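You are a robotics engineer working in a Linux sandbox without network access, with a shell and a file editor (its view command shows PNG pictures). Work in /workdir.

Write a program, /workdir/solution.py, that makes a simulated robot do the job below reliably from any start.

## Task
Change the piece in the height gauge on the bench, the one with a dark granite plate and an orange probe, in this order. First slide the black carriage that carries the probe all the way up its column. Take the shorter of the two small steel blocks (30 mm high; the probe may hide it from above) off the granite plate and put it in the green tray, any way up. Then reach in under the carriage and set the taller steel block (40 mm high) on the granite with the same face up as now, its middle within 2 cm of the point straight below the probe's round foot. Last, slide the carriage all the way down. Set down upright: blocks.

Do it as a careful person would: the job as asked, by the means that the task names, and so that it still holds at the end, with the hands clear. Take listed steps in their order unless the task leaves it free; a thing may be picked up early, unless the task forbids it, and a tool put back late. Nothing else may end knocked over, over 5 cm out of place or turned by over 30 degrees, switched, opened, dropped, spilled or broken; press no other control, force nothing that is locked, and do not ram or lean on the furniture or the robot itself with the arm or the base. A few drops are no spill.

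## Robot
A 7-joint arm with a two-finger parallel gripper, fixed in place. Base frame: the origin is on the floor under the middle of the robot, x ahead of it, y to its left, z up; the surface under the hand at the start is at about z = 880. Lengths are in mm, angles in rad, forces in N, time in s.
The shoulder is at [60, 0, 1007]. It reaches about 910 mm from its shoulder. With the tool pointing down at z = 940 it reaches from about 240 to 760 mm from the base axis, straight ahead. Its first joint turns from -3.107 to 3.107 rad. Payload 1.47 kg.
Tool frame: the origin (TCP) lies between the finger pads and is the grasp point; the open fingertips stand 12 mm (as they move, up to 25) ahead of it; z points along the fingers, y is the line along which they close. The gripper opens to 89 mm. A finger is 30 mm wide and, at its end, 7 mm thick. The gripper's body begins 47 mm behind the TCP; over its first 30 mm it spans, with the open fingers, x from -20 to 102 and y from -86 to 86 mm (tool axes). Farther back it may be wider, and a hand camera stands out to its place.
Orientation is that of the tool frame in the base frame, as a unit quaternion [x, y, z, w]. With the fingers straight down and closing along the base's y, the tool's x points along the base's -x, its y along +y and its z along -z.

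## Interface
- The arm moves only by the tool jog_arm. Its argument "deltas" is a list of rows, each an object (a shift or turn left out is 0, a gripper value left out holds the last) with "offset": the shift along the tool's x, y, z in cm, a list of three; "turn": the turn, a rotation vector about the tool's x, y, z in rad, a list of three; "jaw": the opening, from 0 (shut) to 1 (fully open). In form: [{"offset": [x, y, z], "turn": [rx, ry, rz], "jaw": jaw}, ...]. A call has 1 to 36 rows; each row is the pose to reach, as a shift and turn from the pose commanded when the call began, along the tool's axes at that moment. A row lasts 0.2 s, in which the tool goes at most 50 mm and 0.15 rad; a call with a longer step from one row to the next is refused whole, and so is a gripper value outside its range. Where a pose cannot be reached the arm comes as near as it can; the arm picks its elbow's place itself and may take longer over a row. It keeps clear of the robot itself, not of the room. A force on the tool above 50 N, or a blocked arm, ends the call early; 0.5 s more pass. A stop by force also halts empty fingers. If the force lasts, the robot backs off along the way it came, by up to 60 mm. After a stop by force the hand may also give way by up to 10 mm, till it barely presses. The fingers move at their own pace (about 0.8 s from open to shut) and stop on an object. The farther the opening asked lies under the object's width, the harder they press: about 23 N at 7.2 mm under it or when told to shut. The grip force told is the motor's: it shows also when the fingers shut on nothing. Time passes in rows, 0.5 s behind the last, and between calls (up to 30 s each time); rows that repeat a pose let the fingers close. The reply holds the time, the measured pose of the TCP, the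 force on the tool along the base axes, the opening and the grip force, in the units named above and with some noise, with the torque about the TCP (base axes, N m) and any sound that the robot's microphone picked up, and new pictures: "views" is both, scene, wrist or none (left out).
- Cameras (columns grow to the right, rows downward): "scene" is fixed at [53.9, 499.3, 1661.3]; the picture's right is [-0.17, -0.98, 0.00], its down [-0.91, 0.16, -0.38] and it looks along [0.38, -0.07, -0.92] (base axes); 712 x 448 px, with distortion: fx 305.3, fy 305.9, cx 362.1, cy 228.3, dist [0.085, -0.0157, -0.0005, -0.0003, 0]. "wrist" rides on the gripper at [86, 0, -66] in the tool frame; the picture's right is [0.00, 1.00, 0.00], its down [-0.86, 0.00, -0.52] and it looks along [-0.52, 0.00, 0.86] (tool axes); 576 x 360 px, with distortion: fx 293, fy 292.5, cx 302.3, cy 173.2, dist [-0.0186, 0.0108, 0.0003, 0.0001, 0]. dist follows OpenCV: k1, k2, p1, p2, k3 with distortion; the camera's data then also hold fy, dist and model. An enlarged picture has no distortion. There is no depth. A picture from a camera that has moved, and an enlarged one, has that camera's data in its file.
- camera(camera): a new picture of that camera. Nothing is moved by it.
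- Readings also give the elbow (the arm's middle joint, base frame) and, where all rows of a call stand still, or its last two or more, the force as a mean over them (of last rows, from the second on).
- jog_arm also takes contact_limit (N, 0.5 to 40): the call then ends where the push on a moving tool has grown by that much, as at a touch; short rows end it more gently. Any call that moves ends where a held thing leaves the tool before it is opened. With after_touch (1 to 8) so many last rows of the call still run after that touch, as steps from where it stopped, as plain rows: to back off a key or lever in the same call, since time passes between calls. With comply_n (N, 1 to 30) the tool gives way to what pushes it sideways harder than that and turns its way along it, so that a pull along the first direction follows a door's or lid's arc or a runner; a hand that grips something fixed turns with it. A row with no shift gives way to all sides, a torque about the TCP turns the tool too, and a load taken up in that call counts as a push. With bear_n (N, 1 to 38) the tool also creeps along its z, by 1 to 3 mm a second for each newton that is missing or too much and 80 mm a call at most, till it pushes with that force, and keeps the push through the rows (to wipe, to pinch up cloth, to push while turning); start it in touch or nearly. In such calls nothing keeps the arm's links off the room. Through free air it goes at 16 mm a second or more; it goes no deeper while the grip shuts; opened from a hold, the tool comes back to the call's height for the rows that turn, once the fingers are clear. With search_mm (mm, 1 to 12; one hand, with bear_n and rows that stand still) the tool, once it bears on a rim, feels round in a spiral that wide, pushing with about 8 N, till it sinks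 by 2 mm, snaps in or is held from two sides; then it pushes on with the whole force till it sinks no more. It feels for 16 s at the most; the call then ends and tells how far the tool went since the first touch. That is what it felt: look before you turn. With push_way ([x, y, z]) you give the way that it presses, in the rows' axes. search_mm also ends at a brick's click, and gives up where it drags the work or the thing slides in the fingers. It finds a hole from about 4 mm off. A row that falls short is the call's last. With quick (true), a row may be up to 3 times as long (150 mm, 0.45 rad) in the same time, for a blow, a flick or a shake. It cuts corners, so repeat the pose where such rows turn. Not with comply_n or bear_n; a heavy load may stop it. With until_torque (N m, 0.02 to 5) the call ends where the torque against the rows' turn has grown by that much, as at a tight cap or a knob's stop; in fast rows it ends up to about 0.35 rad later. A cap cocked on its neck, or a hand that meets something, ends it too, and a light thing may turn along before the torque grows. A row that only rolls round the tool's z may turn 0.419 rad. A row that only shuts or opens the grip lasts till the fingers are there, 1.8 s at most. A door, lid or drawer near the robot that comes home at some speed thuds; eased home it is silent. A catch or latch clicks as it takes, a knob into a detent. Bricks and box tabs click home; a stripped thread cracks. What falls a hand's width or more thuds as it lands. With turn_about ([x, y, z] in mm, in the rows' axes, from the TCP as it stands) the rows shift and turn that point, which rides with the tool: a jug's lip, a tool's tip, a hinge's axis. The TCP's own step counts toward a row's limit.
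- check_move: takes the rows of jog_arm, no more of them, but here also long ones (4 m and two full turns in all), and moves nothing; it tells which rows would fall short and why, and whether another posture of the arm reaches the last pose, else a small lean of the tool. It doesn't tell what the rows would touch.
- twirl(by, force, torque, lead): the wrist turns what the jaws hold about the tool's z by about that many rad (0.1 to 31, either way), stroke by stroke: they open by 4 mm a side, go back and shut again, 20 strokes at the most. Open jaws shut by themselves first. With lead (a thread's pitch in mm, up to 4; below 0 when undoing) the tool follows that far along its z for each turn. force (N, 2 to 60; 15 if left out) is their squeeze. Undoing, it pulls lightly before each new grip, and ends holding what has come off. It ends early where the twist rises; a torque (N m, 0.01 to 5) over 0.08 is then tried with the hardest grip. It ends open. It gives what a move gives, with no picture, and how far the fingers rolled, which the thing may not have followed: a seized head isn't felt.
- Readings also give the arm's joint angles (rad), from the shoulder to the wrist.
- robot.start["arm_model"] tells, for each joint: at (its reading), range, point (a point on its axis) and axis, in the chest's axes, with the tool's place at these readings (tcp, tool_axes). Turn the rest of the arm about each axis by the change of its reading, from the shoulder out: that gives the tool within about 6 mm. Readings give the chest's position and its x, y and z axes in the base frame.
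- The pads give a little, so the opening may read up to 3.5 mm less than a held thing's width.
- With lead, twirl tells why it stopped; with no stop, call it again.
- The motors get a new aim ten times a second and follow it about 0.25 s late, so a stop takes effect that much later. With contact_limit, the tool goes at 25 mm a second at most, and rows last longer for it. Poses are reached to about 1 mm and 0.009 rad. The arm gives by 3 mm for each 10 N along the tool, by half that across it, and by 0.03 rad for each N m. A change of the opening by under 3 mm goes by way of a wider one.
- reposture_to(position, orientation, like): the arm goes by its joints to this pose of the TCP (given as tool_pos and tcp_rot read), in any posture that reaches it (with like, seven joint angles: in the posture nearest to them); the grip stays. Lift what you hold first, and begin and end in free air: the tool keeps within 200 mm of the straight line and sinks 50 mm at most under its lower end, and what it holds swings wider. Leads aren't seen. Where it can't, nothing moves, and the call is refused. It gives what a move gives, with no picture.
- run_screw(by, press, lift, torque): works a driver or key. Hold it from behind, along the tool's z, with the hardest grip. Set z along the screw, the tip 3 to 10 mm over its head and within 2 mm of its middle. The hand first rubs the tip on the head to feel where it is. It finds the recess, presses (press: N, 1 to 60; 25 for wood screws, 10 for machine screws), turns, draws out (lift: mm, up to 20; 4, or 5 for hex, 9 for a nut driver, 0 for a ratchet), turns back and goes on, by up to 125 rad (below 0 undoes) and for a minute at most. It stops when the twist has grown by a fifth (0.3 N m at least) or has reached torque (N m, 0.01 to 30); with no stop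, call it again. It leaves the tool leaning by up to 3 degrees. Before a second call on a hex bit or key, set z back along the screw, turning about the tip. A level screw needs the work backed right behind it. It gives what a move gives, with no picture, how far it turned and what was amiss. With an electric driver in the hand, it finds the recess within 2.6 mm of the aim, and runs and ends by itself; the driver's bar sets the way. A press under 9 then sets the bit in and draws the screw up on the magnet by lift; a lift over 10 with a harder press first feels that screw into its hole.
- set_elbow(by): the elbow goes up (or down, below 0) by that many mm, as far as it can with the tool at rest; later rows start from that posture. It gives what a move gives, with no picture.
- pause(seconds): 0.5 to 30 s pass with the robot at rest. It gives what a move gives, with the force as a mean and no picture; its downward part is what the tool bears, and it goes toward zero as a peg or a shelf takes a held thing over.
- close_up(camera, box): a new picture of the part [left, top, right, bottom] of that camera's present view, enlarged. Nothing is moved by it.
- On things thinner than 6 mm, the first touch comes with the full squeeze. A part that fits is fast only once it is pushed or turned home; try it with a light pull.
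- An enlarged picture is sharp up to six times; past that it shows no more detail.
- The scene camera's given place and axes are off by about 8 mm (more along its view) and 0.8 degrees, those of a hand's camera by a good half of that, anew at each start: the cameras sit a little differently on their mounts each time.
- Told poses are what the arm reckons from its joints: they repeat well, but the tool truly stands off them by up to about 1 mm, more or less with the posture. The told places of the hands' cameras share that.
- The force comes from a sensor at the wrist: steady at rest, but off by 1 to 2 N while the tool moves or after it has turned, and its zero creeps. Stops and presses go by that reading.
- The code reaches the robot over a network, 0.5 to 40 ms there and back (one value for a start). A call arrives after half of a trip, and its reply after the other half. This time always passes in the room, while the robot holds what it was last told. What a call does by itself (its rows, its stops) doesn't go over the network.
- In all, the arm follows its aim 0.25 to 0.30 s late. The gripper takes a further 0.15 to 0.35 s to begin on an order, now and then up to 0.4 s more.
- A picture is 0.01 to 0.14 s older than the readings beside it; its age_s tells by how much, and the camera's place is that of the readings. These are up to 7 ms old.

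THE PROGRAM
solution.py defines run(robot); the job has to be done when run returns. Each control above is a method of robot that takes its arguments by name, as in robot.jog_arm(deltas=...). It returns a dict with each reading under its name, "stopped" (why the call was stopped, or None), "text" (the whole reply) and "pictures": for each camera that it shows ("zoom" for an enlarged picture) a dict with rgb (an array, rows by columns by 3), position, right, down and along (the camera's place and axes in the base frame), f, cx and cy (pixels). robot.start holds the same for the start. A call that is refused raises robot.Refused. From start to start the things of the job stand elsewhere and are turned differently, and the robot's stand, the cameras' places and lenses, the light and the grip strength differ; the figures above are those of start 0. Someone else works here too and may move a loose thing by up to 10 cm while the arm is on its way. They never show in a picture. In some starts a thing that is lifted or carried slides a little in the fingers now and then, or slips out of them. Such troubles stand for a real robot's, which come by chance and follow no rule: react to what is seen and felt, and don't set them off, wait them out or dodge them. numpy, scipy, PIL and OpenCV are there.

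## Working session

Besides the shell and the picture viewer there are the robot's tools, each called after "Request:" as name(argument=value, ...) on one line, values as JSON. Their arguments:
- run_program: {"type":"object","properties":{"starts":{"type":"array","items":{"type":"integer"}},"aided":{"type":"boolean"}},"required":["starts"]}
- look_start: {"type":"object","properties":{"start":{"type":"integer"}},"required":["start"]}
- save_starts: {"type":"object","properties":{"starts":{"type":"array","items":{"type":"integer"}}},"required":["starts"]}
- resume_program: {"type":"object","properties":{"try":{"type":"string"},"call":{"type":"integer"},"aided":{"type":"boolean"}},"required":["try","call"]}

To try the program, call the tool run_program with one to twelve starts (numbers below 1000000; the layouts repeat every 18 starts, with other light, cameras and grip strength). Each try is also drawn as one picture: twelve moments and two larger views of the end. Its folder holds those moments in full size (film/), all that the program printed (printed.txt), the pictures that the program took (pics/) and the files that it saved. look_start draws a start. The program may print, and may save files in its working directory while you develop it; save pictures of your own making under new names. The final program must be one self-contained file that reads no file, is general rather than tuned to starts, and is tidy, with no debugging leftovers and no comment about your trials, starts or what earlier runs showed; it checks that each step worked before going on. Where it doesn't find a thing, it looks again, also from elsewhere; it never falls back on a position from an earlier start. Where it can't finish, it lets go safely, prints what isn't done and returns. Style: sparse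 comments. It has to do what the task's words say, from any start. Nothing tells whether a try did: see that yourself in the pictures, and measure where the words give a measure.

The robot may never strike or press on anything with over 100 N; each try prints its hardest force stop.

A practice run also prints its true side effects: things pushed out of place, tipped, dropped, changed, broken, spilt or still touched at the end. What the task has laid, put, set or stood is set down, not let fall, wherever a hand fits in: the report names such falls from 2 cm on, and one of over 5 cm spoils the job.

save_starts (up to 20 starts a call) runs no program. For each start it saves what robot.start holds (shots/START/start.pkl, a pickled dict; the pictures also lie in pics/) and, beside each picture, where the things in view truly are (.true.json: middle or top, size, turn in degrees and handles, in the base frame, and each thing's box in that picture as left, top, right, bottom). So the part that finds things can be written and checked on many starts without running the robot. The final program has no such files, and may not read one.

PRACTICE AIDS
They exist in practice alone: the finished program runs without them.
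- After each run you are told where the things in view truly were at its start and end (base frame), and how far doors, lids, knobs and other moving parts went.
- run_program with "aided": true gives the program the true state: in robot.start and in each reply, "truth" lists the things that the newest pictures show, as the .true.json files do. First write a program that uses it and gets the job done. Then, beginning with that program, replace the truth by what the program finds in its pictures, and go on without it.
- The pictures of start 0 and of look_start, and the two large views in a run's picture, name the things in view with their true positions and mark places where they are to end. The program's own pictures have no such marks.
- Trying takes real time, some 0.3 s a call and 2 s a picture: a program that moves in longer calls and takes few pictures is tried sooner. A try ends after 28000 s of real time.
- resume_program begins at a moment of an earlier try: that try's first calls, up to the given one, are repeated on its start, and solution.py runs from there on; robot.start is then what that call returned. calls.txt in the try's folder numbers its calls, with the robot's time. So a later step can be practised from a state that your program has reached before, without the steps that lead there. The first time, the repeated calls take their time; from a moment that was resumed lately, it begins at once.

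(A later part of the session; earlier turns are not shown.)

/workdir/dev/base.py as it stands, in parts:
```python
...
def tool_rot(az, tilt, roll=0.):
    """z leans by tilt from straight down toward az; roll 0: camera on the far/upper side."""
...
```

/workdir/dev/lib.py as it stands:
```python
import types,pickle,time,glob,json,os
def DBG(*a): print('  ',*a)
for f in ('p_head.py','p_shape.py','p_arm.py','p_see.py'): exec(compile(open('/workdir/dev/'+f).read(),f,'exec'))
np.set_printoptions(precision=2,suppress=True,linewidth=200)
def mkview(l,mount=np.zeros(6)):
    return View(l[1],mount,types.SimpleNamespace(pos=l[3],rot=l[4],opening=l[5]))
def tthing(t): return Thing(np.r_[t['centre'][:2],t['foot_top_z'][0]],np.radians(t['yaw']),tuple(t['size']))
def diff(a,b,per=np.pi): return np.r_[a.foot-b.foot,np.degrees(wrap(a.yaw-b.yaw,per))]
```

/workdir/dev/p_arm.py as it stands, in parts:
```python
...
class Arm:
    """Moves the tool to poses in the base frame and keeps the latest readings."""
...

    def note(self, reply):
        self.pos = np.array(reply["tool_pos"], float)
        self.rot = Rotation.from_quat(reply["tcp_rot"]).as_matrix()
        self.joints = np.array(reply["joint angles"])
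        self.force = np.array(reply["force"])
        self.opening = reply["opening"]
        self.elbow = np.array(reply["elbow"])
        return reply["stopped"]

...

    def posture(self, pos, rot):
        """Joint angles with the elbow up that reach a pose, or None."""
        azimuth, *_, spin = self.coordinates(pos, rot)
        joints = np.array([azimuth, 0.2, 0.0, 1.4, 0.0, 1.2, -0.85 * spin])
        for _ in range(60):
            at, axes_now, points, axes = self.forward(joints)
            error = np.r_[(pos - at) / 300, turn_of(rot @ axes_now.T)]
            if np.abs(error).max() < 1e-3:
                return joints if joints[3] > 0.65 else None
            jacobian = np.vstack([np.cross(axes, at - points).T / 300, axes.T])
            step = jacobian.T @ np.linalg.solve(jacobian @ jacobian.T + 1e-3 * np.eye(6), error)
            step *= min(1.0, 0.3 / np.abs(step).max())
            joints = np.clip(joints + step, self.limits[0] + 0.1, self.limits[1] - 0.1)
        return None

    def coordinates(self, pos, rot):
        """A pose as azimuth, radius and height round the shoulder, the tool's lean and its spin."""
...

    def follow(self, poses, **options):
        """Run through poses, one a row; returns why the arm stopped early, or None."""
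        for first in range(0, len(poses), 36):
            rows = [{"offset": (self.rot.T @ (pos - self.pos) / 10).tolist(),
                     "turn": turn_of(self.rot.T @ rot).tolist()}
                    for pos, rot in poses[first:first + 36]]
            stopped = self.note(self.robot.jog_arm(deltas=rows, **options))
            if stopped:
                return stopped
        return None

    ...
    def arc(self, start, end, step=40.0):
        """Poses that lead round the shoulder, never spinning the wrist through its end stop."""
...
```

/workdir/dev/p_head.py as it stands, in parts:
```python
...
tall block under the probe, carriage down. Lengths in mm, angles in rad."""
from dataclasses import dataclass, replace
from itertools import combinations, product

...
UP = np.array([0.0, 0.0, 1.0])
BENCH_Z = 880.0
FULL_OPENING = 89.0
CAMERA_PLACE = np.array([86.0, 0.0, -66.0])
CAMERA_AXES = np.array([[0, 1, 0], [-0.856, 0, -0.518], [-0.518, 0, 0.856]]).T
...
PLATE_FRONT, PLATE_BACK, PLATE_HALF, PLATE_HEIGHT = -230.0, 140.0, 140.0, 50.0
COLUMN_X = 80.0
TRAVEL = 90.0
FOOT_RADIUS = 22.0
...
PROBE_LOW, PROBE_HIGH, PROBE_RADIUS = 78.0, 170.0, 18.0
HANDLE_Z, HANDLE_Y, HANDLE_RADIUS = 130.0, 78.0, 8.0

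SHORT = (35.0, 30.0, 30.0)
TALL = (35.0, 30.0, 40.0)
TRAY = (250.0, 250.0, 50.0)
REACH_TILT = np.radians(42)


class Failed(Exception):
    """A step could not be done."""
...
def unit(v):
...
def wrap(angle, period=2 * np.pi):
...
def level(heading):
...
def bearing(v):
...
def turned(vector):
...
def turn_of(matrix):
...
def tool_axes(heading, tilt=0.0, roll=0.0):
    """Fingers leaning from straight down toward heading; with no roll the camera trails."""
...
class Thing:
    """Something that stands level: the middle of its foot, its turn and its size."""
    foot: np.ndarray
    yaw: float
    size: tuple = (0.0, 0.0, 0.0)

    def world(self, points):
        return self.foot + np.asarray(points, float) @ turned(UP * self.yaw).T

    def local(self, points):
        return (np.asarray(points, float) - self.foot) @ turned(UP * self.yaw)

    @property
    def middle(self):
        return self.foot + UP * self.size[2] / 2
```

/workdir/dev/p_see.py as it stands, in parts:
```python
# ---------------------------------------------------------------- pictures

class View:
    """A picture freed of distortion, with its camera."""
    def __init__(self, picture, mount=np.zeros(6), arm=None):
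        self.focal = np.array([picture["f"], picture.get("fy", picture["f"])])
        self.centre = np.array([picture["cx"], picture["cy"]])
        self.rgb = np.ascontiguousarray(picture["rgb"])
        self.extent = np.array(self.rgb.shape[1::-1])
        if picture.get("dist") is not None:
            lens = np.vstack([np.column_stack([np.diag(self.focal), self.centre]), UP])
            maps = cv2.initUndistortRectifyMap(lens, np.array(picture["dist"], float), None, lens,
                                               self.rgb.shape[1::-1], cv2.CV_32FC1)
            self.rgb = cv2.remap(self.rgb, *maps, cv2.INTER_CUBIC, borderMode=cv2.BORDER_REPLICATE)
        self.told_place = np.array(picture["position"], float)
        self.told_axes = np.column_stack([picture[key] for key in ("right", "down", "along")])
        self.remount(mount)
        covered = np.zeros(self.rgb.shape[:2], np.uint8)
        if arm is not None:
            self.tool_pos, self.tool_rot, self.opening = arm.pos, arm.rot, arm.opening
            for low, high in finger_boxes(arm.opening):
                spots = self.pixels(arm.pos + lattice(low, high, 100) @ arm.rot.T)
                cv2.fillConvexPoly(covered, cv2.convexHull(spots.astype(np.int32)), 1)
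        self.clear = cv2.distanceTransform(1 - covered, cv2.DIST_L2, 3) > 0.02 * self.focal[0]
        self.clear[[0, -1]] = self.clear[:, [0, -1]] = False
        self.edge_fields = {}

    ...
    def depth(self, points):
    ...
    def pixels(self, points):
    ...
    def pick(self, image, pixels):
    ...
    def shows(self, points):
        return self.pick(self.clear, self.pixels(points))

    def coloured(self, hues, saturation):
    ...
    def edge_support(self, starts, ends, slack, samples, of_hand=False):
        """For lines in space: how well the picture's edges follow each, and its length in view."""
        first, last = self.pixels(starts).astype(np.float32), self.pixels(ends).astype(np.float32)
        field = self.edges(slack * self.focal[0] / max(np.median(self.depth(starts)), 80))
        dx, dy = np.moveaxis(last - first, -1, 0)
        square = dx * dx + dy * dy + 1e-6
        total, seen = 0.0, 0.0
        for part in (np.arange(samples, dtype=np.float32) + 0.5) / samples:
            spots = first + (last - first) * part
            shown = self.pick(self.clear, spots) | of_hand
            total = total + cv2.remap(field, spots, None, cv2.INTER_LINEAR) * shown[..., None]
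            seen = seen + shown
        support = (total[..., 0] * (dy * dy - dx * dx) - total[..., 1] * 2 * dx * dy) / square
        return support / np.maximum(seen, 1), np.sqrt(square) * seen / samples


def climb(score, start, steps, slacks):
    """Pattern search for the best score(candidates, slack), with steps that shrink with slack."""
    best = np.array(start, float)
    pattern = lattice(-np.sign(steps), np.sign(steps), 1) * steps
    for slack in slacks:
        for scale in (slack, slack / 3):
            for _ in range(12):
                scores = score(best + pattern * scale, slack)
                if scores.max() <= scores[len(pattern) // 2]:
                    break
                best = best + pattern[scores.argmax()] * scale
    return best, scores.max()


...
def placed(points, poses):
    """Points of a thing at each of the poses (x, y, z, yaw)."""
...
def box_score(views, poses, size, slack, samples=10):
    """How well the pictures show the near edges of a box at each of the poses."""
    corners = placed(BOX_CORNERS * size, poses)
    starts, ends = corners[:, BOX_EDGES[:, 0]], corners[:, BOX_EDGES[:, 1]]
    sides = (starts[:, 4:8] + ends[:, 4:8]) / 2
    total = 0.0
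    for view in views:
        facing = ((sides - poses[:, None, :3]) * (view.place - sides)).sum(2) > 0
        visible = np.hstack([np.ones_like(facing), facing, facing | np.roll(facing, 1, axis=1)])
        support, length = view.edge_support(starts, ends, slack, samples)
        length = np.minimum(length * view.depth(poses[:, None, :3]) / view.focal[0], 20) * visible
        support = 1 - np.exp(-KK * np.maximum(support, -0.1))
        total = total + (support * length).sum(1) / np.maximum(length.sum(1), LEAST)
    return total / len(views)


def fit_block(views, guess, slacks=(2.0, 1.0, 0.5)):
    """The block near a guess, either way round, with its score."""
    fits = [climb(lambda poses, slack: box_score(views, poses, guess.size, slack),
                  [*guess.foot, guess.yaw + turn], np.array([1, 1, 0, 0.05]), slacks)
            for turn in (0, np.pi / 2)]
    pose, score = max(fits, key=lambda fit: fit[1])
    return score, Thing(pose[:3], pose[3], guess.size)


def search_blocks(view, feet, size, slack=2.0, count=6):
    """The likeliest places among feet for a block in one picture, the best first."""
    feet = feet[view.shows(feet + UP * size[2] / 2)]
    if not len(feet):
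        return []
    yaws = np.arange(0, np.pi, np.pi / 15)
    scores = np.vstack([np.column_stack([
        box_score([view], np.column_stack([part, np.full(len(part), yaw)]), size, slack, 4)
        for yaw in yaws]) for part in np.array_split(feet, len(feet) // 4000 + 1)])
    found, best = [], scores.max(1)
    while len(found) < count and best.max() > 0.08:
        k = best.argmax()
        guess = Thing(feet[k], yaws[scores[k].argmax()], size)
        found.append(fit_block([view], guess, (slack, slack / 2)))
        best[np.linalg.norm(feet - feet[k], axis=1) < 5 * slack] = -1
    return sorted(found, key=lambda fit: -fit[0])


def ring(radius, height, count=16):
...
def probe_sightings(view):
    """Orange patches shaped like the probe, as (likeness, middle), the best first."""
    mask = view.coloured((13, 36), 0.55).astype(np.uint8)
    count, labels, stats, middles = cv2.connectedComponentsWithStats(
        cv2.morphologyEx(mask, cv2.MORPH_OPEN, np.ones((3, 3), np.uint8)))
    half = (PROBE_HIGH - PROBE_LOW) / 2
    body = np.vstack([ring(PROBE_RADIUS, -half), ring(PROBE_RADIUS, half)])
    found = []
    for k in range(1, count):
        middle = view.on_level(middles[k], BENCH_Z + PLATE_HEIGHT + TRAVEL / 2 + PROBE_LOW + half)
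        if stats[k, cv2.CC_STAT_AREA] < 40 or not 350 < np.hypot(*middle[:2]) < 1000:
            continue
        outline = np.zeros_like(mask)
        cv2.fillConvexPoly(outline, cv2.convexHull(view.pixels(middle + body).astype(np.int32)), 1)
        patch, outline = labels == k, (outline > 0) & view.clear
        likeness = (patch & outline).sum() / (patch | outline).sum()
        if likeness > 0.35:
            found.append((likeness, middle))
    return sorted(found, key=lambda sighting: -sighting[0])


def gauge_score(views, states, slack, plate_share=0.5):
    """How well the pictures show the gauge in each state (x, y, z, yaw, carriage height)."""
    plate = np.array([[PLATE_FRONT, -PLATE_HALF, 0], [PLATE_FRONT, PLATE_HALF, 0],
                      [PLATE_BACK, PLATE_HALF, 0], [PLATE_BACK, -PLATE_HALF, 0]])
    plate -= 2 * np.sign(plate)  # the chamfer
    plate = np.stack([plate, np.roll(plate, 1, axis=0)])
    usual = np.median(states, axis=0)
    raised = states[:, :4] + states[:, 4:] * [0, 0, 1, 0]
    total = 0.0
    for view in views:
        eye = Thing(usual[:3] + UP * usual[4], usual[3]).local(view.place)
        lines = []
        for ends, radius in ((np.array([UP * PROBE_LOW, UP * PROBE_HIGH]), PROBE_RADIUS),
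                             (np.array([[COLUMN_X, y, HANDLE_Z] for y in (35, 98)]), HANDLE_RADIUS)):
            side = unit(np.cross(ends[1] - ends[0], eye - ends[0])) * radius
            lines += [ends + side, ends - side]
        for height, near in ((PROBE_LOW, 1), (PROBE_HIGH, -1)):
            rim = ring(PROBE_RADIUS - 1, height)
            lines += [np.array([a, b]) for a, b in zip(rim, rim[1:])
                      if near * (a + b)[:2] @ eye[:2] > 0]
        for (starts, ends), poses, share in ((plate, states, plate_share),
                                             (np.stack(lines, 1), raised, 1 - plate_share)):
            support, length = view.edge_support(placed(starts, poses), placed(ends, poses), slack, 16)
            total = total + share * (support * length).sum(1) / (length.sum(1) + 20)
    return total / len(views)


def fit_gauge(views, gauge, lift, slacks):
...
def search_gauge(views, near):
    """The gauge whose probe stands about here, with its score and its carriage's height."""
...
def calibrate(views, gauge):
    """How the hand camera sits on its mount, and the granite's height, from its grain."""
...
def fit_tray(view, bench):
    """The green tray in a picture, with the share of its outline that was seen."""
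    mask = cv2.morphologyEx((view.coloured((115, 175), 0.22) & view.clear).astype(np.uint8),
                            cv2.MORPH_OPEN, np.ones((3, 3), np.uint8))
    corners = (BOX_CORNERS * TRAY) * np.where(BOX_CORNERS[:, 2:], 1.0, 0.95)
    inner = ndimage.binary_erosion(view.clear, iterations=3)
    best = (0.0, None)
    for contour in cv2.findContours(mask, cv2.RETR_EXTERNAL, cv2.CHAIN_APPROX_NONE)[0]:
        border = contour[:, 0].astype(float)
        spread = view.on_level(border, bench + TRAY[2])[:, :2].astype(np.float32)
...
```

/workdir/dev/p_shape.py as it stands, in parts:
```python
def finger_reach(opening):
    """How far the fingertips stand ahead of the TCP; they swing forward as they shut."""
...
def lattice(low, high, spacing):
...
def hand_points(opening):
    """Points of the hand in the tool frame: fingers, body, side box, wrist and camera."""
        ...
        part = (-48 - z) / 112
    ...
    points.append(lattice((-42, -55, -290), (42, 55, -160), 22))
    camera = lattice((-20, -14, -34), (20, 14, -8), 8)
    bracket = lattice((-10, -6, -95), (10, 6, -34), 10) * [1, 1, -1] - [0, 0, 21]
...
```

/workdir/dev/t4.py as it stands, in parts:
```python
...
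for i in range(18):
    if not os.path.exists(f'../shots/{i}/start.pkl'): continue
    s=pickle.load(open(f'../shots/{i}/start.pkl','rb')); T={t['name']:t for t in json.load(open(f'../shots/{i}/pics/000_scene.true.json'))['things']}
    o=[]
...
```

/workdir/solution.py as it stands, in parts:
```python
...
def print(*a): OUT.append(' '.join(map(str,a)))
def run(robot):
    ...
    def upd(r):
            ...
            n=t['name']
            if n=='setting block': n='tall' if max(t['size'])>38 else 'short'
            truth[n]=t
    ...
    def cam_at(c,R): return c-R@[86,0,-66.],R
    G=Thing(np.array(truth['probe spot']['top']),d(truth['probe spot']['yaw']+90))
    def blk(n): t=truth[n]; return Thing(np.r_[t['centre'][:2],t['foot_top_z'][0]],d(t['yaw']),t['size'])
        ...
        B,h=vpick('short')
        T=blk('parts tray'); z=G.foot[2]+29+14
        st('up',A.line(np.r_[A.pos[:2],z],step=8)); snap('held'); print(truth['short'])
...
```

```bash
cd /workdir/dev; python3 - <<'EOF'
s=open('p_see.py').read()
s=s.replace('''"""For lines in space: how well the picture's edges follow each, and its length in view."""''','''"""For lines in space: how well edges follow each, its length and the share in view."""''')
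s=s.replace("return support / np.maximum(seen, 1), np.sqrt(square) * seen / samples","return support / np.maximum(seen, 1), np.sqrt(square), seen / samples")
a=s.index("        support, length = view.edge_support(starts, ends, slack, samples)"); b=s.index("def fit_block")
s=s[:a]+'''        support, length, seen = view.edge_support(starts, ends, slack, samples)
        weight = np.minimum(length * view.depth(poses[:, None, :3]) / view.focal[0], 20) * visible
        support = 1 - np.exp(-4 * np.maximum(support, -0.1))
        total = total + ((support * weight * seen).sum(1)
                         / np.maximum((weight * seen).sum(1), 0.9 * weight.sum(1) + 1))
    return total / len(views)


'''+s[b:]
s=s.replace('''            support, length = view.edge_support(placed(starts, poses), placed(ends, poses), slack, 16)
            total = total + share * (support * length).sum(1) / (length.sum(1) + 20)''','''            support, length, seen = view.edge_support(placed(starts, poses), placed(ends, poses),
                                                      slack, 16)
            total = total + share * (support * length * seen).sum(1) / ((length * seen).sum(1) + 20)''')
s=s.replace("best.max() > 0.08","best.max() > 0.2")
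s=s.replace("= arm.pos, arm.rot, arm.opening","= arm.pos, arm.measured_rot, arm.opening").replace("@ arm.rot.T)","@ self.tool_rot.T)")
s=s.replace("return self.pick(self.clear, self.pixels(points))","return self.pick(self.clear, self.pixels(points)) & (self.depth(points) > 30)")
open('p_see.py','w').write(s)
s=open('lib.py').read().replace("rot=l[4],opening","measured_rot=l[4],opening").replace("'p_see.py')","'p_see.py','p_job.py')"); open('lib.py','w').write(s)
s=open('p_head.py').read()
s=s.replace('''SHORT = (35.0, 30.0, 30.0)
TALL = (35.0, 30.0, 40.0)
TRAY = (250.0, 250.0, 50.0)
''','''# Each block's length, width and height: upright first, then lying on a side.
SHORT = ((35, 30, 30), (30, 30, 35))
TALL = ((35, 30, 40), (40, 35, 30), (40, 30, 35))
TRAY, TRAY_WALL, TRAY_FLOOR = (250, 250, 50), 16.0, 4.0
STAGE = (-140.0, 0.0, 0.0)  # open granite in front of the probe, where the grip is changed
''')
s=s.replace('''    @property
    def middle(self):
        return self.foot + UP * self.size[2] / 2
''','''    @property
    def middle(self):
        return self.foot + UP * self.size[2] / 2


@dataclass
class Grasp:
    """A way to hold a block: from above, or leaning so that the hand fits under the probe."""
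    turn: float
    tilt: float
    behind: float
    height: float
    opening: float

    def pose(self, block):
        heading = block.yaw + self.turn
        return (block.foot - level(heading) * self.behind + UP * self.height,
                tool_axes(heading, self.tilt))

    def way_out(self, pos, rot):
        """The poses just clear of the block and, farther out, with a good view of it."""
        back = level(bearing(rot[:, 0]))
        steps = ((50, 15), (80, 80)) if self.tilt else ((0, 55), (10, 110))
        return [(pos + back * out + UP * up, rot) for out, up in steps]
''')
open('p_head.py','w').write(s)

s=open('p_shape.py').read()
a=s.index("    camera = lattice")
s=s[:a]+'''    for low, high in (((-21, -15, -35), (21, 15, -8)), ((-10, 10, -40), (10, 75, -25))):
        points.append(CAMERA_PLACE + lattice(low, high, 9) @ CAMERA_AXES.T)
    return np.vstack(points)


def slab(low, high):
    return np.r_[np.add(low, high) / 2, np.subtract(high, low) / 2, 0.0]


def post(x, y, radius, low, high):
    return np.array([x, y, (low + high) / 2, 0.0, 0.0, (high - low) / 2, radius])


def distance_to(solids, points):
    """Each point's distance from the nearest of the slabs and posts."""
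    solids = np.array(solids)
    x, y, z = (np.abs(points[:, k:k + 1] - solids[:, k]) - solids[:, k + 3] for k in range(3))

    def outside(a, b):
        return np.hypot(np.maximum(a, 0), np.maximum(b, 0)) + np.minimum(np.maximum(a, b), 0)

    return outside(outside(x, y) - solids[:, 6], z).min(1)


def gauge_solids(lift):
    """The gauge and its surroundings; surfaces to grasp on are sunk, as fingers go near them."""
    return [slab((-2000, -2000, -200), (2000, 2000, -PLATE_HEIGHT - 5)),
            slab((PLATE_FRONT, -PLATE_HALF, -100), (PLATE_BACK, PLATE_HALF, -5)),
            slab((PLATE_BACK, -600, -100), (500, 600, 300)),  # the display and all else behind
            post(COLUMN_X, 0, 31, 0, 16), post(COLUMN_X, 0, 18, 0, 335),
            post(COLUMN_X, -42, 9, 0, lift + 125),  # the gas spring
            post(0, 0, FOOT_RADIUS, lift, lift + 5), post(0, 0, 4, lift, lift + PROBE_LOW),
            post(0, 0, PROBE_RADIUS, lift + PROBE_LOW, lift + PROBE_HIGH),
            slab((0, -13, lift + 113), (COLUMN_X, 13, lift + 147)),
            slab((COLUMN_X - 27, -27, lift + 100), (COLUMN_X + 27, 27, lift + 160)),
            slab((COLUMN_X - 9, 0, lift + HANDLE_Z - 9), (COLUMN_X + 9, 102, lift + HANDLE_Z + 9))]


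def tray_solids():
    half, inner = TRAY[0] / 2, TRAY[0] / 2 - TRAY_WALL
    return [slab((*low, 0), (*high, TRAY[2]))
            for low, high in (((-half, -half), (-inner, half)), ((inner, -half), (half, half)),
                              ((-half, -half), (half, -inner)), ((-half, inner), (half, half)))]


def between(start, end, step):
    """Poses along a straight line, without its start."""
    shift, turn = end[0] - start[0], turn_of(end[1] @ start[1].T)
    count = int(max(np.linalg.norm(shift) / step, np.linalg.norm(turn) / 0.11)) + 1
    return [(start[0] + shift * s, turned(turn * s) @ start[1])
            for s in np.arange(1, count + 1) / count]


def camera_pose(target, rot, distance):
    """The tool's pose with these axes that has target in the middle of the hand camera's view."""
    return target - rot @ (CAMERA_PLACE + CAMERA_AXES[:, 2] * distance), rot


'''
open('p_shape.py','w').write(s)

s=open('p_arm.py').read()
s=s.replace('''    def note(self, reply):
        self.pos = np.array(reply["tool_pos"], float)
        self.rot = Rotation.from_quat(reply["tcp_rot"]).as_matrix()
''','''    def note(self, reply, asked_rot=None):
        self.pos = np.array(reply["tool_pos"], float)
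        self.rot = self.measured_rot = Rotation.from_quat(reply["tcp_rot"]).as_matrix()
        # Rows count from the commanded axes, so keep those while the tool has followed them.
        if asked_rot is not None and np.linalg.norm(turn_of(asked_rot @ self.rot.T)) < 0.012:
            self.rot = asked_rot
''')
a=s.index("    def follow")
s=s[:a]+'''    def arc(self, start, end):
        """Poses that lead round the shoulder without spinning the wrist through its end stop."""
        first, last = self.coordinates(*start), self.coordinates(*end)
        if abs(first[5]) > 2.2 and first[5] * (self.joints[4] + self.joints[6]) > 0:
            first[5] -= np.sign(first[5]) * 2 * np.pi
        if abs(last[5]) > 3.0 and first[5] * last[5] < 0:
            last[5] -= np.sign(last[5]) * 2 * np.pi
        fine = [self.pose(first + (last - first) * s) for s in np.linspace(0, 1, 21)]
        rows = max(max(np.linalg.norm(b[0] - a[0]) / 38, np.linalg.norm(turn_of(b[1] @ a[1].T)) / 0.12)
                   for a, b in zip(fine, fine[1:]))
        count = int(rows * 20) + 1
        return [self.pose(first + (last - first) * k / count) for k in range(1, count + 1)]

    def follow(self, poses, **options):
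        """Runs through poses, one a row; returns why the arm stopped early, or None."""
        while poses:
            if (np.linalg.norm(poses[0][0] - self.pos) > 49
                    or np.linalg.norm(turn_of(poses[0][1] @ self.rot.T)) > 0.149):
                return "the arm fell short of its path"
            part, poses = poses[:36], poses[36:]
            while np.linalg.norm([turn_of(self.rot.T @ rot) for _, rot in part], axis=1).max() > 2.9:
                poses.insert(0, part.pop())
            rows = [{"offset": (self.rot.T @ (pos - self.pos) / 10).tolist(),
                     "turn": turn_of(self.rot.T @ rot).tolist()} for pos, rot in part]
            stopped = self.note(self.robot.jog_arm(deltas=rows, **options), part[-1][1])
            DBG("jog", len(rows), options, self.pos, "err", self.pos - part[-1][0], np.linalg.norm(turn_of(part[-1][1] @ self.measured_rot.T)).round(3), "q", self.joints, "F", self.force, self.opening, stopped)
            if stopped:
                return stopped
        return None

    def through(self, poses, step=25.0, **options):
        corners = [(self.pos, self.rot), *poses]
        return self.follow([pose for a, b in zip(corners, corners[1:]) for pose in between(a, b, step)],
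                           **options)

    def settle(self, pos, rot):
        """Takes out what is left between the tool and a pose that it was sent to."""
        for _ in range(3):
            miss, skew = np.linalg.norm(pos - self.pos), np.linalg.norm(turn_of(rot @ self.rot.T))
            if miss > 25 or skew > 0.2:
                raise Failed("the arm did not reach a pose")
            if miss < 1.3 and skew < 0.006:
                return
            self.through([(pos, rot)])

    def grip(self, opening):
        rows = [{"jaw": float(min(1.0, opening / FULL_OPENING))}] * 2
        self.note(self.robot.jog_arm(deltas=rows), self.rot)
        DBG("grip", opening, self.opening, self.pos, self.force)


'''
open('p_arm.py','w').write(s)
EOF
cat > p_job.py <<'EOF'
# ---------------------------------------------------------------- the job

class Job:
    def __init__(self, robot):
        self.robot = robot
        self.arm = Arm(robot)
        self.mount = np.zeros(6)
        self.gauge = self.lift = self.tray = self.short = self.block = None
        self.holding = None

    @property
    def bench(self):
        return self.gauge.foot[2] - PLATE_HEIGHT

    # -- moving clear of things

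    def distances(self, points):
        if self.gauge is None:
            return points[:, 2] - BENCH_Z
        gaps = distance_to(gauge_solids(self.lift), self.gauge.local(points))
        if self.tray:
            gaps = np.minimum(gaps, distance_to(tray_solids(), self.tray.local(points)))
        return gaps

    def clearance(self, poses, opening=FULL_OPENING, block=None):
        hand = hand_points(opening)
        least = np.inf
        for pos, rot in poses:
            points = pos + hand @ rot.T
            least = min(least, self.distances(points).min())
            if block:
                least = min(least, distance_to([post(0, 0, 27, 0, 45)], block.local(points)).min())
            if least < 0:
                break
        return least

    def in_sight(self, pose, foot):
        """Whether nothing known stands between the hand camera and a block at foot."""
        eye = pose[0] + pose[1] @ CAMERA_PLACE
        ends = foot + np.vstack([ring(12, 10, 4), ring(20, 40, 6)])
        parts = np.linspace(0.02, 1, 50)[:, None, None]
        return self.distances((ends + (eye - ends) * parts).reshape(-1, 3)).min() > 1

    def effort(self, pose):
        """How far the wrist has to spin to a pose, and how near its end stop that is."""
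        spin = self.arm.coordinates(*pose)[5]
        return abs(spin + self.arm.joints[4] + self.arm.joints[6]) + 5 * max(0.0, abs(spin) - 2.2)

    def travel(self, pos, rot):
        """Goes to a pose in free air, drawing back and up on the way as far as is needed."""
        arm = self.arm
        ends = [(arm.pos, arm.rot), (pos, rot)]
        margin = min(18, self.clearance(ends, arm.opening, self.block) - 2)

        def drawn_back(at, axes, back, inward, up):
            out = (at - arm.shoulder) * [1, 1, 0]
            inward = np.clip(np.linalg.norm(out) - 420, 0, inward)
            return at - axes[:, 2] * back - unit(out) * inward + UP * np.clip(1230 - at[2], 0, up), axes

        for detour in ((0, 0, 0), (20, 20, 10), (0, 60, 20), (30, 80, 40), (0, 130, 50),
                       (40, 150, 100), (0, 0, 120), (0, 220, 160)):
            first, last = (drawn_back(*end, *detour) for end in ends)
            path = arm.arc(first, last)
            if any(detour):
                path = between(ends[0], first, 30) + path + between(last, ends[1], 30)
            if (self.clearance(path, arm.opening, self.block) >= margin
                    and all(arm.reaches(*pose, bend=0.5) for pose in path[3:-3:4])):
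                break
        else:
            raise Failed("no clear way for the hand")
        DBG("travel", detour, margin)
        self.must(arm.follow(path))
        if arm.elbow[2] < arm.shoulder[2] + 130:
            DBG("elbow", arm.elbow)
            arm.note(self.robot.set_elbow(by=120), arm.rot)
        arm.settle(pos, rot)

    @staticmethod
    def must(stopped):
        if stopped:
            raise Failed(f"a move ended early ({stopped})")

    # -- looking

    def look(self):
        picture = self.robot.camera(camera="wrist")["pictures"]["wrist"]
        DBG_PIC("w", picture, self)
        return View(picture, self.mount, self.arm)

    def look_closer(self, view, point):
        """An enlarged picture of a point that the hand camera's present view shows."""
        half = np.clip(50 * view.focal[1] / view.depth(point), 40, 120) * view.extent / view.extent[1]
        middle = np.clip(view.pixels(point), half, view.extent - half)
        box = np.r_[middle - half, middle + half].astype(int).tolist()
        picture = self.robot.close_up(camera="wrist", box=box)["pictures"]["zoom"]
        DBG_PIC("z", picture, self)
        return View(picture, self.mount, self.arm)

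    def overview(self):
        return View(self.robot.camera(camera="scene")["pictures"]["scene"])

    def survey(self, azimuth, tilts=(0.35, 0.75)):
        """Views of the bench all round the robot, beginning at an azimuth."""
        for tilt, turn in product(tilts, (0, -0.5, 0.5, 1.0, -1.0, -1.6, 1.6, 2.2, -2.2)):
            if abs(azimuth + turn) < 2.0:
                pos = self.arm.shoulder * [1, 1, 0] + level(azimuth + turn) * 400 + UP * (BENCH_Z + 340)
                self.travel(pos, tool_axes(azimuth + turn, tilt, np.pi))
                yield self.look()

    def views_of(self, foot, distance, count=2):
        """Views of a place from different sides, the handiest first."""
        outward, used = bearing(foot - self.arm.shoulder), []
        poses = [(tilt, camera_pose(foot + UP * 15, tool_axes(outward + turn, tilt, roll), distance))
                 for turn, tilt, roll in product((0, -0.5, 0.5), (0.1, 0.3, 0.55),
                                                 np.radians(np.arange(-180, 180, 30)))]
        for _ in range(count):
            for _, pose in sorted(poses, key=lambda item: 3 * item[0] + self.effort(item[1])):
                sight = pose[1] @ CAMERA_AXES[:, 2]
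                if (sight[2] < -0.6 and all(sight @ other < 0.87 for other in used)
                        and self.in_sight(pose, foot) and self.clearance([pose]) > 20
                        and self.arm.reaches(*pose, bend=0.9)):
                    used.append(sight)
                    self.travel(*pose)
                    yield self.look()
                    break

    def find_gauge(self):
        """Finds the gauge by its probe and measures it, and the hand camera, from three sides."""
        for view in chain([self.overview()], self.survey(0.0, tilts=(1.1,))):
            for _, probe in probe_sightings(view)[:2]:
                for distance in (470, 430):
                    if self.measure_gauge(probe, distance):
                        return
        raise Failed("the height gauge was not found")

    def measure_gauge(self, probe, distance):
        rough = Thing(np.r_[probe[:2], BENCH_Z + PLATE_HEIGHT], bearing(probe))
        poses = [camera_pose(rough.world(aim), tool_axes(rough.yaw, tilt, roll), distance)
                 for aim, tilt, roll in (((-75, -70, 10), 0.55, np.pi / 2),
                                         ((-60, 0, 45), 1.02, np.pi),
                                         ((-75, 70, 10), 0.55, -np.pi / 2))]
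        views = []
        for pose in poses if self.arm.joints[6] < 0 else poses[::-1]:
            if self.arm.reaches(*pose):
                self.travel(*pose)
                views.append(self.look())
        score, gauge, lift = search_gauge(views, probe)
        DBG("rough gauge", score, gauge, lift)
        found = calibrate(views, gauge) if score > 0.25 else None
        if found is None:
            return False
        mount, gauge.foot[2] = found
        score, gauge, lift = fit_gauge(views, gauge, lift, (6.0, 3.0, 1.5))
        DBG("GAUGE", score, gauge, lift)
        if score > 0.35:
            self.mount, self.gauge, self.lift = mount, gauge, lift
        return self.gauge is not None

    def find_tray(self):
        share, tray = fit_tray(self.overview(), self.bench)
        near = tray if share > 0.3 else self.tray
        close = self.views_of(near.foot, 380) if near else ()
        for view in chain(close, self.survey(bearing(self.gauge.foot))):
            share, tray = fit_tray(view, self.bench)
            DBG("TRAY", share, tray)
            if share > 0.55:
                self.tray = tray
                return
        raise Failed("the green tray was not found")

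    def beyond_plate(self, points):
        """How far outside the granite's edge points lie."""
        x, y, _ = self.gauge.local(points).T
        return np.maximum(np.maximum(PLATE_FRONT - x, x - PLATE_BACK), np.abs(y) - PLATE_HALF)

    def beyond_tray(self, points):
        return np.abs(self.tray.local(points)[..., :2]).max(-1) - TRAY[0] / 2

    def standing_places(self, near, reach):
        """A grid of the places round a point where a block could stand."""
        feet = near + lattice((-reach, -reach, 0), (reach, reach, 0), 3.0 if reach < 200 else 4.0)
        plate, tray = self.beyond_plate(feet), self.beyond_tray(feet)
        feet[:, 2] = self.bench + PLATE_HEIGHT * (plate < 0) + TRAY_FLOOR * (tray < 0)
        free = ((plate < 0) | (plate > 10)) & ((tray < -15) | (tray > 5))
        if self.short:
            free &= np.linalg.norm(feet - self.short.foot, axis=1) > 25
        return feet[free & (np.linalg.norm(feet - self.arm.shoulder, axis=1) < 880)]

    def examine(self, view, guess, sizes):
        """Measures a block closely; gives its score and pose, in whichever size fits best."""
        close = self.look_closer(view, guess.middle)
        feet = guess.foot + lattice((-15, -15, 0), (15, 15, 0), 1.5)
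        fits = [fit for size in sizes for fit in search_blocks(close, feet, size, 1.0, count=3)]
        DBG("examine", [(round(float(s), 2), b.size) for s, b in sorted(fits, key=lambda f: -f[0])[:4]])
        return max(fits, key=lambda fit: fit[0], default=(0.0, guess))

    def spot_block(self, view, sizes, near, reach):
        feet = self.standing_places(near, reach)
        tried = []
        for score, guess in search_blocks(view, feet, sizes[0], count=10):
            if score < 0.45 or len(tried) == 3:
                break
            if all(np.linalg.norm(guess.foot - other) > 15 for other in tried):
                tried.append(guess.foot)
                DBG("candidate", score, guess)
                score, block = self.examine(view, guess, SHORT + TALL)
                DBG("BLOCK", score, block)
                if score > 0.68 and block.size in sizes:
                    return block
        return None

    def find_block(self, sizes, near):
        """Looks for a block from here, then round where it should be, then all over the bench."""
        arm, searches = self.arm, []
        if near is not None:
            seen = (near - arm.pos) @ arm.rot - CAMERA_PLACE
            if (np.linalg.norm(seen) < 280 and unit(seen) @ CAMERA_AXES[:, 2] > 0.92
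                    and self.in_sight((arm.pos, arm.rot), near)):
                searches.append(([self.look()], near, 60))
            searches.append((self.views_of(near, 260), near, 140))
        azimuth = bearing(self.gauge.foot - arm.shoulder)
        azimuth += 0.45 * np.sign(azimuth - bearing(self.tray.foot - arm.shoulder))
        searches.append((self.survey(azimuth), arm.shoulder, 880))
        for views, centre, reach in searches:
            for view in views:
                block = self.spot_block(view, sizes, centre, reach)
                if block:
                    self.block = block
                    return block
        raise Failed("the block was not found")

    # -- the carriage

    def read_carriage(self):
        lifts = np.arange(-8, TRAVEL + 8, 0.5)
        states = np.array([[*self.gauge.foot, self.gauge.yaw, lift] for lift in lifts])
        scores = gauge_score([self.look()], states, 2.0, plate_share=0.0)
        DBG("CARRIAGE", lifts[scores.argmax()], scores.max())
        if scores.max() < 0.25:
            raise Failed("the carriage was not seen")
        self.lift = lifts[scores.argmax()]

    def slide_carriage(self, goal):
        """Takes the carriage by its handle to an end stop, and sees that it stays there."""
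        arm = self.arm
        rot = tool_axes(self.gauge.yaw, np.radians(58), np.pi / 2)
        way = UP if goal else -UP

        def at_handle(lift, short_by=8.0, back=0.0):
            handle = self.gauge.world([COLUMN_X - back, HANDLE_Y, lift + HANDLE_Z])
            return handle - rot[:, 2] * short_by, rot

        self.travel(*at_handle(self.lift, 90, 90))
        self.read_carriage()
        arm.grip(52)
        self.must(arm.through([at_handle(self.lift, 55)]))
        arm.settle(*at_handle(self.lift, 55))
        home, lift = False, self.lift
        if not arm.through([at_handle(lift)], 5, contact_limit=8):
            arm.grip(0)
            start = arm.pos
            if 12 < arm.opening < 23:
                end = start + UP * (goal - lift)
                if abs(goal - lift) > 8:
                    arm.through([(end - way * 6, rot)], 4, contact_limit=25)
                sliding = arm.force
                home = (arm.through([(end + way * 12, rot)], 1, contact_limit=10)
                        or (sliding - arm.force) @ way > 4)
            lift += arm.pos[2] - start[2]
            arm.grip(52)
        self.must(arm.through([(arm.pos - rot[:, 2] * 50, rot), at_handle(lift, 90, 90)], 20))
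        arm.grip(FULL_OPENING)
        self.read_carriage()
        if not home or abs(self.lift - goal) > 4.5:
            raise Failed("the carriage is not at its end stop")

    # -- the blocks

    def plan_grasp(self, block, goal=None):
        """The best grasp that has room at the block and, given a goal for it, there too."""
        options = []
        for side in range(4):
            turn, width = side * np.pi / 2, block.size[1 - side % 2]
            upright = Grasp(turn, 0.0, 0, 29, width)
            pose = upright.pose(block)
            cost = (0.1 * width + 0.25 * self.effort(pose)
                    + 2 * (not self.in_sight(upright.way_out(*pose)[1], block.foot)))
            for behind, height, spare in product((0, 9, -9, 17, -17), (29, 38), (24, 13)):
                options.append((cost + abs(behind) / 6 + height / 6 - spare / 10,
                                Grasp(turn, 0.0, behind, height, width + spare)))
            for skew, behind in product((0, 0.2, -0.2, 0.4, -0.4), (13, 16, 20, 24, 28, 32)):
                aside = abs(wrap(block.yaw + turn + skew - bearing(block.foot - self.arm.shoulder)))
                if aside < 1.3:
                    options.append((20 + behind / 6 + 2 * aside ** 2 + 8 * abs(skew),
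                                    Grasp(turn + skew, REACH_TILT, behind, 33,
                                          width + 24 + 35 * abs(skew))))
        places = [block] if goal is None else [replace(block, foot=goal), block]
        options.sort(key=lambda option: option[0])
        for margin, (_, grasp) in product((7.0, 3.0), options):
            if (grasp.tilt or goal is None) and all(self.fits(grasp, at, margin) for at in places):
                DBG("GRASP", grasp, margin)
                return grasp
        return None

    def fits(self, grasp, block, margin):
        pose = grasp.pose(block)
        entry, hover = grasp.way_out(*pose)
        return (self.clearance([pose], grasp.opening) > margin
                and self.clearance(between(pose, entry, 15), grasp.opening) > margin
                and self.clearance([hover]) > margin
                and self.arm.reaches(*pose) and self.arm.reaches(*hover))

    def pick_up(self, block, grasp):
        """Grips a block if it is still in place; returns it as last seen, or None."""
        arm = self.arm
        self.travel(*grasp.way_out(*grasp.pose(block))[1])
        score, seen = self.examine(self.look(), block, [block.size])
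        turn = wrap(seen.yaw - block.yaw, np.pi / 2)
        DBG("HOVER", score, seen, seen.foot - block.foot, np.degrees(turn))
        if score < 0.55 or np.linalg.norm(seen.foot - block.foot) > 7 or abs(turn) > 0.15:
            return None
        trust = 0.5 if grasp.tilt else 0.9
        block = Thing(block.foot + trust * (seen.foot - block.foot), block.yaw + trust * turn, block.size)
        pose = grasp.pose(block)
        entry = grasp.way_out(*pose)[0]
        arm.grip(grasp.opening)
        self.must(arm.through([entry], 20))
        arm.settle(*entry)
        if not arm.through([pose], 4, contact_limit=6):
            arm.grip(0)
            if 25 < arm.opening < 43:
                self.holding = grasp
                return block
        self.let_go(grasp)
        return None

    def let_go(self, grasp):
        arm = self.arm
        arm.grip(max(grasp.opening, arm.opening + 10 * bool(self.holding)))
        self.holding = None
        entry, hover = grasp.way_out(arm.pos, arm.rot)
        self.must(arm.follow(between((arm.pos, arm.rot), entry, 12) + between(entry, hover, 25)))
        arm.grip(FULL_OPENING)

    def set_down(self):
        """Lowers the held block until it rests and lets go; returns about where it now is."""
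        arm, grasp = self.arm, self.holding
        foot = arm.pos - level(bearing(arm.rot[:, 0])) * grasp.behind
        foot[2] = self.bench + PLATE_HEIGHT * (self.beyond_plate(foot) < 0)
        if arm.opening > 15:
            rest = np.r_[arm.pos[:2], foot[2] + grasp.height]
            start, path = (arm.pos, arm.rot), []
            for above, step in ((36, 4.0), (9, 2.5), (-7, 1.3)):
                if start[0][2] > rest[2] + above:
                    path += between(start, (rest + UP * above, arm.rot), step)
                    start = path[-1]
            arm.follow(path, contact_limit=5)
        self.block = Thing(foot, 0.0)
        self.let_go(grasp)
        return foot

    def carry_low(self, block, goal):
        """Carries a block in the leaning grip just over the granite, feeling its way."""
        grasp = self.holding
        (start, rot), (end, _) = grasp.pose(block), grasp.pose(replace(block, foot=goal))
        back = level(bearing(rot[:, 0]))
        ways = [[(start + back * out + UP * 4, rot), (end + back * into + UP * 4, rot), (end + UP * 3, rot)]
                for out, into in ((0, 0), (25, 0), (0, 25), (60, 0), (60, 50))]

        def room(way):
            path = between((start, rot), way[0], 10) + between(*way[:2], 10) + between(*way[1:], 10)
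            middles = np.array([pos - start + block.foot + UP * 24 for pos, _ in path])
            return min(round(self.clearance(path, self.arm.opening)), 6,
                       self.distances(middles).min() - 22)

        self.arm.through([(start + back * 2 + UP * 3, rot), *max(ways, key=room)], 5, contact_limit=12)

    def carry_over(self, block, goal, turn=0.0):
        """Carries a block held from above, high enough for the edges even if it sags in the grip."""
        arm, grasp = self.arm, self.holding
        height = self.gauge.foot[2] + block.size[2] + finger_reach(arm.opening) - 5
        start, top = (arm.pos, arm.rot), (np.r_[arm.pos[:2], height], arm.rot)
        pos, rot = grasp.pose(Thing(goal, block.yaw + turn))
        return arm.follow(between(start, top, 22) + [top] + arm.arc(top, (np.r_[pos[:2], height], rot)))

    def over_tray(self):
        """Whether there is tray all round below the hand."""
        view, arm = self.look(), self.arm
        around = ring(85, 0, 24)
        around = around[(around[:, 0] > 0) | (np.abs(around[:, 1]) > 45)] @ arm.rot.T + arm.pos
        points = np.vstack([around * [1, 1, 0] + UP * (self.bench + z) for z in (TRAY_FLOOR, TRAY[2])])
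        green = view.pick(view.coloured(*GREEN), view.pixels(points[view.shows(points)]))
        DBG("over tray", green.sum(), len(green))
        return (~green).sum() < 2

    def to_stage(self, block):
        """Brings the held block to the open granite, square to a handy heading for the hand."""
        stage = self.gauge.world(STAGE)
        if self.holding.tilt:
            self.carry_low(block, stage)
        else:
            heading = bearing(self.gauge.foot - self.arm.shoulder) - 0.45
            turns = wrap(heading - block.yaw, np.pi / 2) + np.array([-1, 0, 1]) * np.pi / 2
            self.carry_over(block, stage, min(turns, key=lambda turn: abs(turn) + self.effort(
                self.holding.pose(Thing(stage, block.yaw + turn)))))

    def remove_short_block(self):
        near = self.block.foot if self.block else self.gauge.foot
        for _ in range(8):
            block = self.find_block(SHORT, near)
            if self.beyond_tray(block.foot) < -20:
                self.short, self.block = block, None
                return
            near, grasp = block.foot, self.plan_grasp(block)
            if grasp is None:
                raise Failed("the hand has no room at the short block")
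            block = self.pick_up(block, grasp)
            if block is None:
                continue
            tray_moved = False
            if grasp.tilt:
                self.to_stage(block)
            elif not self.carry_over(block, self.tray.foot) and not self.over_tray():
                tray_moved = True
                self.carry_over(block, self.gauge.world(STAGE))
            near = self.set_down()
            if tray_moved:
                self.find_tray()
        raise Failed("the short block would not go into the tray")

    def insert_tall_block(self):
        near, spot = self.block.foot if self.block else None, self.gauge.foot
        for attempt in range(10):
            block = self.find_block(TALL, near)
            if block.size != TALL[0]:
                raise Failed("the tall block lies on its side")
            DBG("TALL at", self.gauge.local(block.foot))
            if np.linalg.norm(block.foot - spot) < (8 if attempt < 5 else 14):
                return
            near = block.foot
            direct = self.plan_grasp(block, spot) if self.beyond_plate(near) < 0 else None
            grasp = direct or self.plan_grasp(block)
            if grasp is None:
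                raise Failed("the hand has no room at the tall block")
            block = self.pick_up(block, grasp)
            if block is None:
                continue
            if direct:
                self.carry_low(block, spot)
            else:
                self.to_stage(block)
            near = self.set_down()
        raise Failed("the tall block would not go under the probe")

    def free_hand(self):
        if self.holding:
            self.set_down()
        elif self.arm.opening < FULL_OPENING - 5:
            self.arm.grip(FULL_OPENING)


def run(robot):
    job = Job(robot)
    steps = [("find the gauge", job.find_gauge),
             ("find the tray", job.find_tray),
             ("slide the carriage up", lambda: job.slide_carriage(TRAVEL)),
             ("put the short block in the tray", job.remove_short_block),
             ("set the tall block under the probe", job.insert_tall_block),
             ("slide the carriage down", lambda: job.slide_carriage(0.0))]
    for index, (name, step) in enumerate(steps):
        for _ in range(3):
            try:
                DBG("STEP", name)
                step()
                break
            except (Failed, robot.Refused) as trouble:
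                print(f"Could not {name}: {trouble}")
                with suppress(Failed, robot.Refused):
                    job.free_hand()
        else:
            print("Not done:", "; ".join(name for name, _ in steps[index:]))
            return
    print("Done: short block in the tray, tall block under the probe, carriage down.")
EOF
python3 - <<'EOF'
s=open('p_head.py').read()
s=s.replace("from dataclasses","from contextlib import suppress\nfrom dataclasses").replace("import combinations","import chain, combinations")
s=s.replace("REACH_TILT = np.radians(42)\n","REACH_TILT = np.radians(42)\nORANGE, GREEN = ((13, 36), 0.55), ((115, 175), 0.22)  # hues and least saturation\n")
open('p_head.py','w').write(s)
s=open('p_see.py').read().replace("coloured((13, 36), 0.55)","coloured(*ORANGE)").replace("coloured((115, 175), 0.22)","coloured(*GREEN)"); open('p_see.py','w').write(s)
s=open('p_arm.py').read()
s=s.replace('''    def posture(self, pos, rot):
        """Joint angles with the elbow up that reach a pose, or None."""''','''    def reaches(self, pos, rot, bend=0.7):
        """Whether the arm gets to a pose with its elbow still bent by this much."""''').replace("return joints if joints[3] > 0.65 else None","return joints[3] > bend").replace("self.limits[1] - 0.1)\n        return None","self.limits[1] - 0.1)\n        return False")
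open('p_arm.py','w').write(s)
EOF
cat > dbg.py <<'EOF'

import pickle, traceback, time as _t
np.set_printoptions(precision=2, suppress=True, linewidth=250, legacy='1.25')
_OUT, _LOG = [], []
def DBG(*a): _OUT.append(' '.join('%.2f' % x if isinstance(x, (float, np.floating)) else str(x) for x in a))
def DBG_PIC(n, p, job):
    _LOG.append((n, p, dict(mount=job.mount), job.arm.pos, job.arm.measured_rot, job.arm.opening)); DBG('pic', len(_LOG) - 1, n, 'cpu', _t.process_time())
_run = run
def run(robot):
    try: _run(robot)
    finally:
        pickle.dump(_LOG, open('log.pkl', 'wb')); open('out.txt', 'w').write('\n'.join(_OUT))
EOF
cat > build.py <<'EOF'
import sys,re
s=''.join(open(f'/workdir/dev/p_{n}.py').read() for n in 'head shape arm see job'.split())
if len(sys.argv)>1 and sys.argv[1]=='final': s=re.sub(r'(?m)^ *DBG.*\n','',s)
else:
    s+=open('/workdir/dev/dbg.py').read()
    for f in sys.argv[1:]: s+=open(f).read()
open('/workdir/solution.py','w').write(s)
EOF
cat > t10.py <<'EOF'
import lib
from lib import *
lib.DBG=lambda *a:None
for i in range(18):
    if not os.path.exists(f'../shots/{i}/start.pkl'): continue
    s=pickle.load(open(f'../shots/{i}/start.pkl','rb')); TT=json.load(open(f'../shots/{i}/pics/000_scene.true.json'))['things']; T={t['name']:t for t in TT}
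    J=Job(types.SimpleNamespace(start=s)); J.gauge=G=Thing(np.array(T['probe spot']['top']),np.radians(T['probe spot']['yaw']+90)); J.lift=90; J.tray=tthing(T['parts tray'])
    sh,ta=[tthing(t) for t in TT if t['name']=='setting block']; o=[]; t=time.time()
    st=Thing(G.world(STAGE),bearing(G.foot-J.arm.shoulder)-.45,TALL[0])
    for b,goal in ((sh,None),(replace(sh,foot=st.foot),None),(ta,None),(st,G.foot)):
        g=J.plan_grasp(b,goal)
        o.append(g and '%4d t%2d b%2d h%d o%d sk%.1f c%.1f'%(np.degrees(wrap(b.yaw+g.turn-bearing(b.foot-J.arm.shoulder))),np.degrees(g.tilt),g.behind,g.height,g.opening,wrap(g.turn,np.pi/2),J.clearance([g.pose(b if goal is None else replace(b,foot=goal))],g.opening)))
    print(i,G.local(sh.foot)[:2].round(),o,round(time.time()-t,1))
EOF
python3 t10.py; python3 build.py
```

```text
0 [ 16. -11.] [' -15 t42 b28 h33 o54 sk0.0 c8.8', '-107 t 0 b 0 h29 o59 sk0.0 c13.1', ' -73 t 0 b 0 h29 o54 sk0.0 c12.2', ' -26 t42 b13 h33 o54 sk0.0 c10.9'] 0.3
1 [0. 0.] ['  -7 t42 b13 h33 o59 sk0.0 c10.9', ' -99 t 0 b 0 h29 o54 sk0.0 c12.2', ' 173 t 0 b 0 h29 o54 sk0.0 c12.2', ' -27 t42 b13 h33 o54 sk0.0 c10.9'] 0.3
2 [0. 0.] ['  10 t42 b13 h33 o66 sk0.2 c10.9', '  89 t 0 b 0 h29 o54 sk0.0 c12.2', '-168 t 0 b 0 h29 o54 sk0.0 c12.2', ' -25 t42 b13 h33 o54 sk0.0 c10.9'] 0.3
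3 [0. 0.] [' -10 t42 b13 h33 o66 sk-0.2 c10.9', ' -89 t 0 b 0 h29 o54 sk0.0 c12.2', ' 163 t 0 b 0 h29 o54 sk0.0 c12.2', ' -25 t42 b13 h33 o54 sk0.0 c10.9'] 0.4
5 [-16.  11.] ['  22 t42 b13 h33 o54 sk0.0 c11.1', '-157 t 0 b 0 h29 o54 sk0.0 c12.2', ' -65 t 0 b 0 h29 o54 sk0.0 c12.2', ' -26 t42 b13 h33 o54 sk0.0 c10.9'] 0.3
6 [-5.  9.] [' -28 t42 b13 h33 o54 sk0.0 c11.1', ' 154 t 0 b 0 h29 o54 sk0.0 c12.2', ' 171 t 0 b 0 h29 o54 sk0.0 c12.2', ' -23 t42 b13 h33 o54 sk0.0 c10.9'] 0.3
7 [ 16. -11.] ['  -5 t42 b28 h33 o54 sk0.0 c8.2', '  86 t 0 b 0 h29 o59 sk0.0 c13.1', '  55 t 0 b 0 h29 o54 sk0.0 c12.2', ' -23 t42 b13 h33 o54 sk0.0 c10.9'] 0.3
8 [0. 0.] ['  -7 t42 b13 h33 o59 sk0.0 c10.9', ' -99 t 0 b 0 h29 o54 sk0.0 c12.2', '-156 t 0 b 0 h29 o54 sk0.0 c12.2', ' -27 t42 b13 h33 o54 sk0.0 c10.9'] 0.3
9 [0. 0.] ['   4 t42 b13 h33 o59 sk0.0 c10.9', ' -84 t 0 b 0 h29 o54 sk0.0 c12.2', '-101 t 0 b 0 h29 o59 sk0.0 c9.7', ' -24 t42 b13 h33 o54 sk0.0 c10.9'] 0.3
10 [ 11. -13.] [' -16 t42 b24 h33 o54 sk0.0 c8.2', ' 163 t 0 b 0 h29 o54 sk0.0 c12.2', '  43 t42 b32 h33 o66 sk-0.2 c8.4', ' -24 t42 b13 h33 o54 sk0.0 c10.9'] 0.6
11 [0. 0.] ['  -7 t42 b13 h33 o59 sk0.0 c10.9', ' -99 t 0 b 0 h29 o54 sk0.0 c12.2', '-120 t 0 b 0 h29 o54 sk0.0 c12.2', ' -27 t42 b13 h33 o54 sk0.0 c10.9'] 0.3
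12 [  3. -13.] [' -31 t42 b16 h33 o54 sk0.0 c7.1', ' -34 t 0 b 0 h29 o54 sk0.0 c12.2', '-112 t 0 b 0 h29 o54 sk0.0 c12.2', ' -27 t42 b13 h33 o54 sk0.0 c10.9'] 0.3
13 [  7. -16.] [' -18 t42 b20 h33 o54 sk0.0 c7.5', ' 160 t 0 b 0 h29 o54 sk0.0 c12.2', ' -69 t 0 b 0 h29 o54 sk0.0 c12.2', ' -25 t42 b13 h33 o54 sk0.0 c10.9'] 0.3
14 [0. 0.] ['  -7 t42 b13 h33 o59 sk0.0 c10.9', ' -99 t 0 b 0 h29 o54 sk0.0 c12.2', '-113 t 0 b 0 h29 o54 sk0.0 c12.2', ' -27 t42 b13 h33 o54 sk0.0 c10.9'] 0.3
15 [-4.  8.] [' -17 t42 b13 h33 o54 sk0.0 c11.1', ' -18 t 0 b 0 h29 o54 sk0.0 c12.2', ' -98 t 0 b 0 h29 o54 sk0.0 c12.2', ' -27 t42 b13 h33 o54 sk0.0 c10.9'] 0.3
17 [16.  4.] ['  33 t42 b24 h33 o59 sk0.0 c9.0', ' -60 t 0 b 0 h29 o54 sk0.0 c12.2', ' -67 t 0 b 0 h29 o54 sk0.0 c12.2', ' -29 t42 b13 h33 o54 sk0.0 c10.9'] 0.3
```

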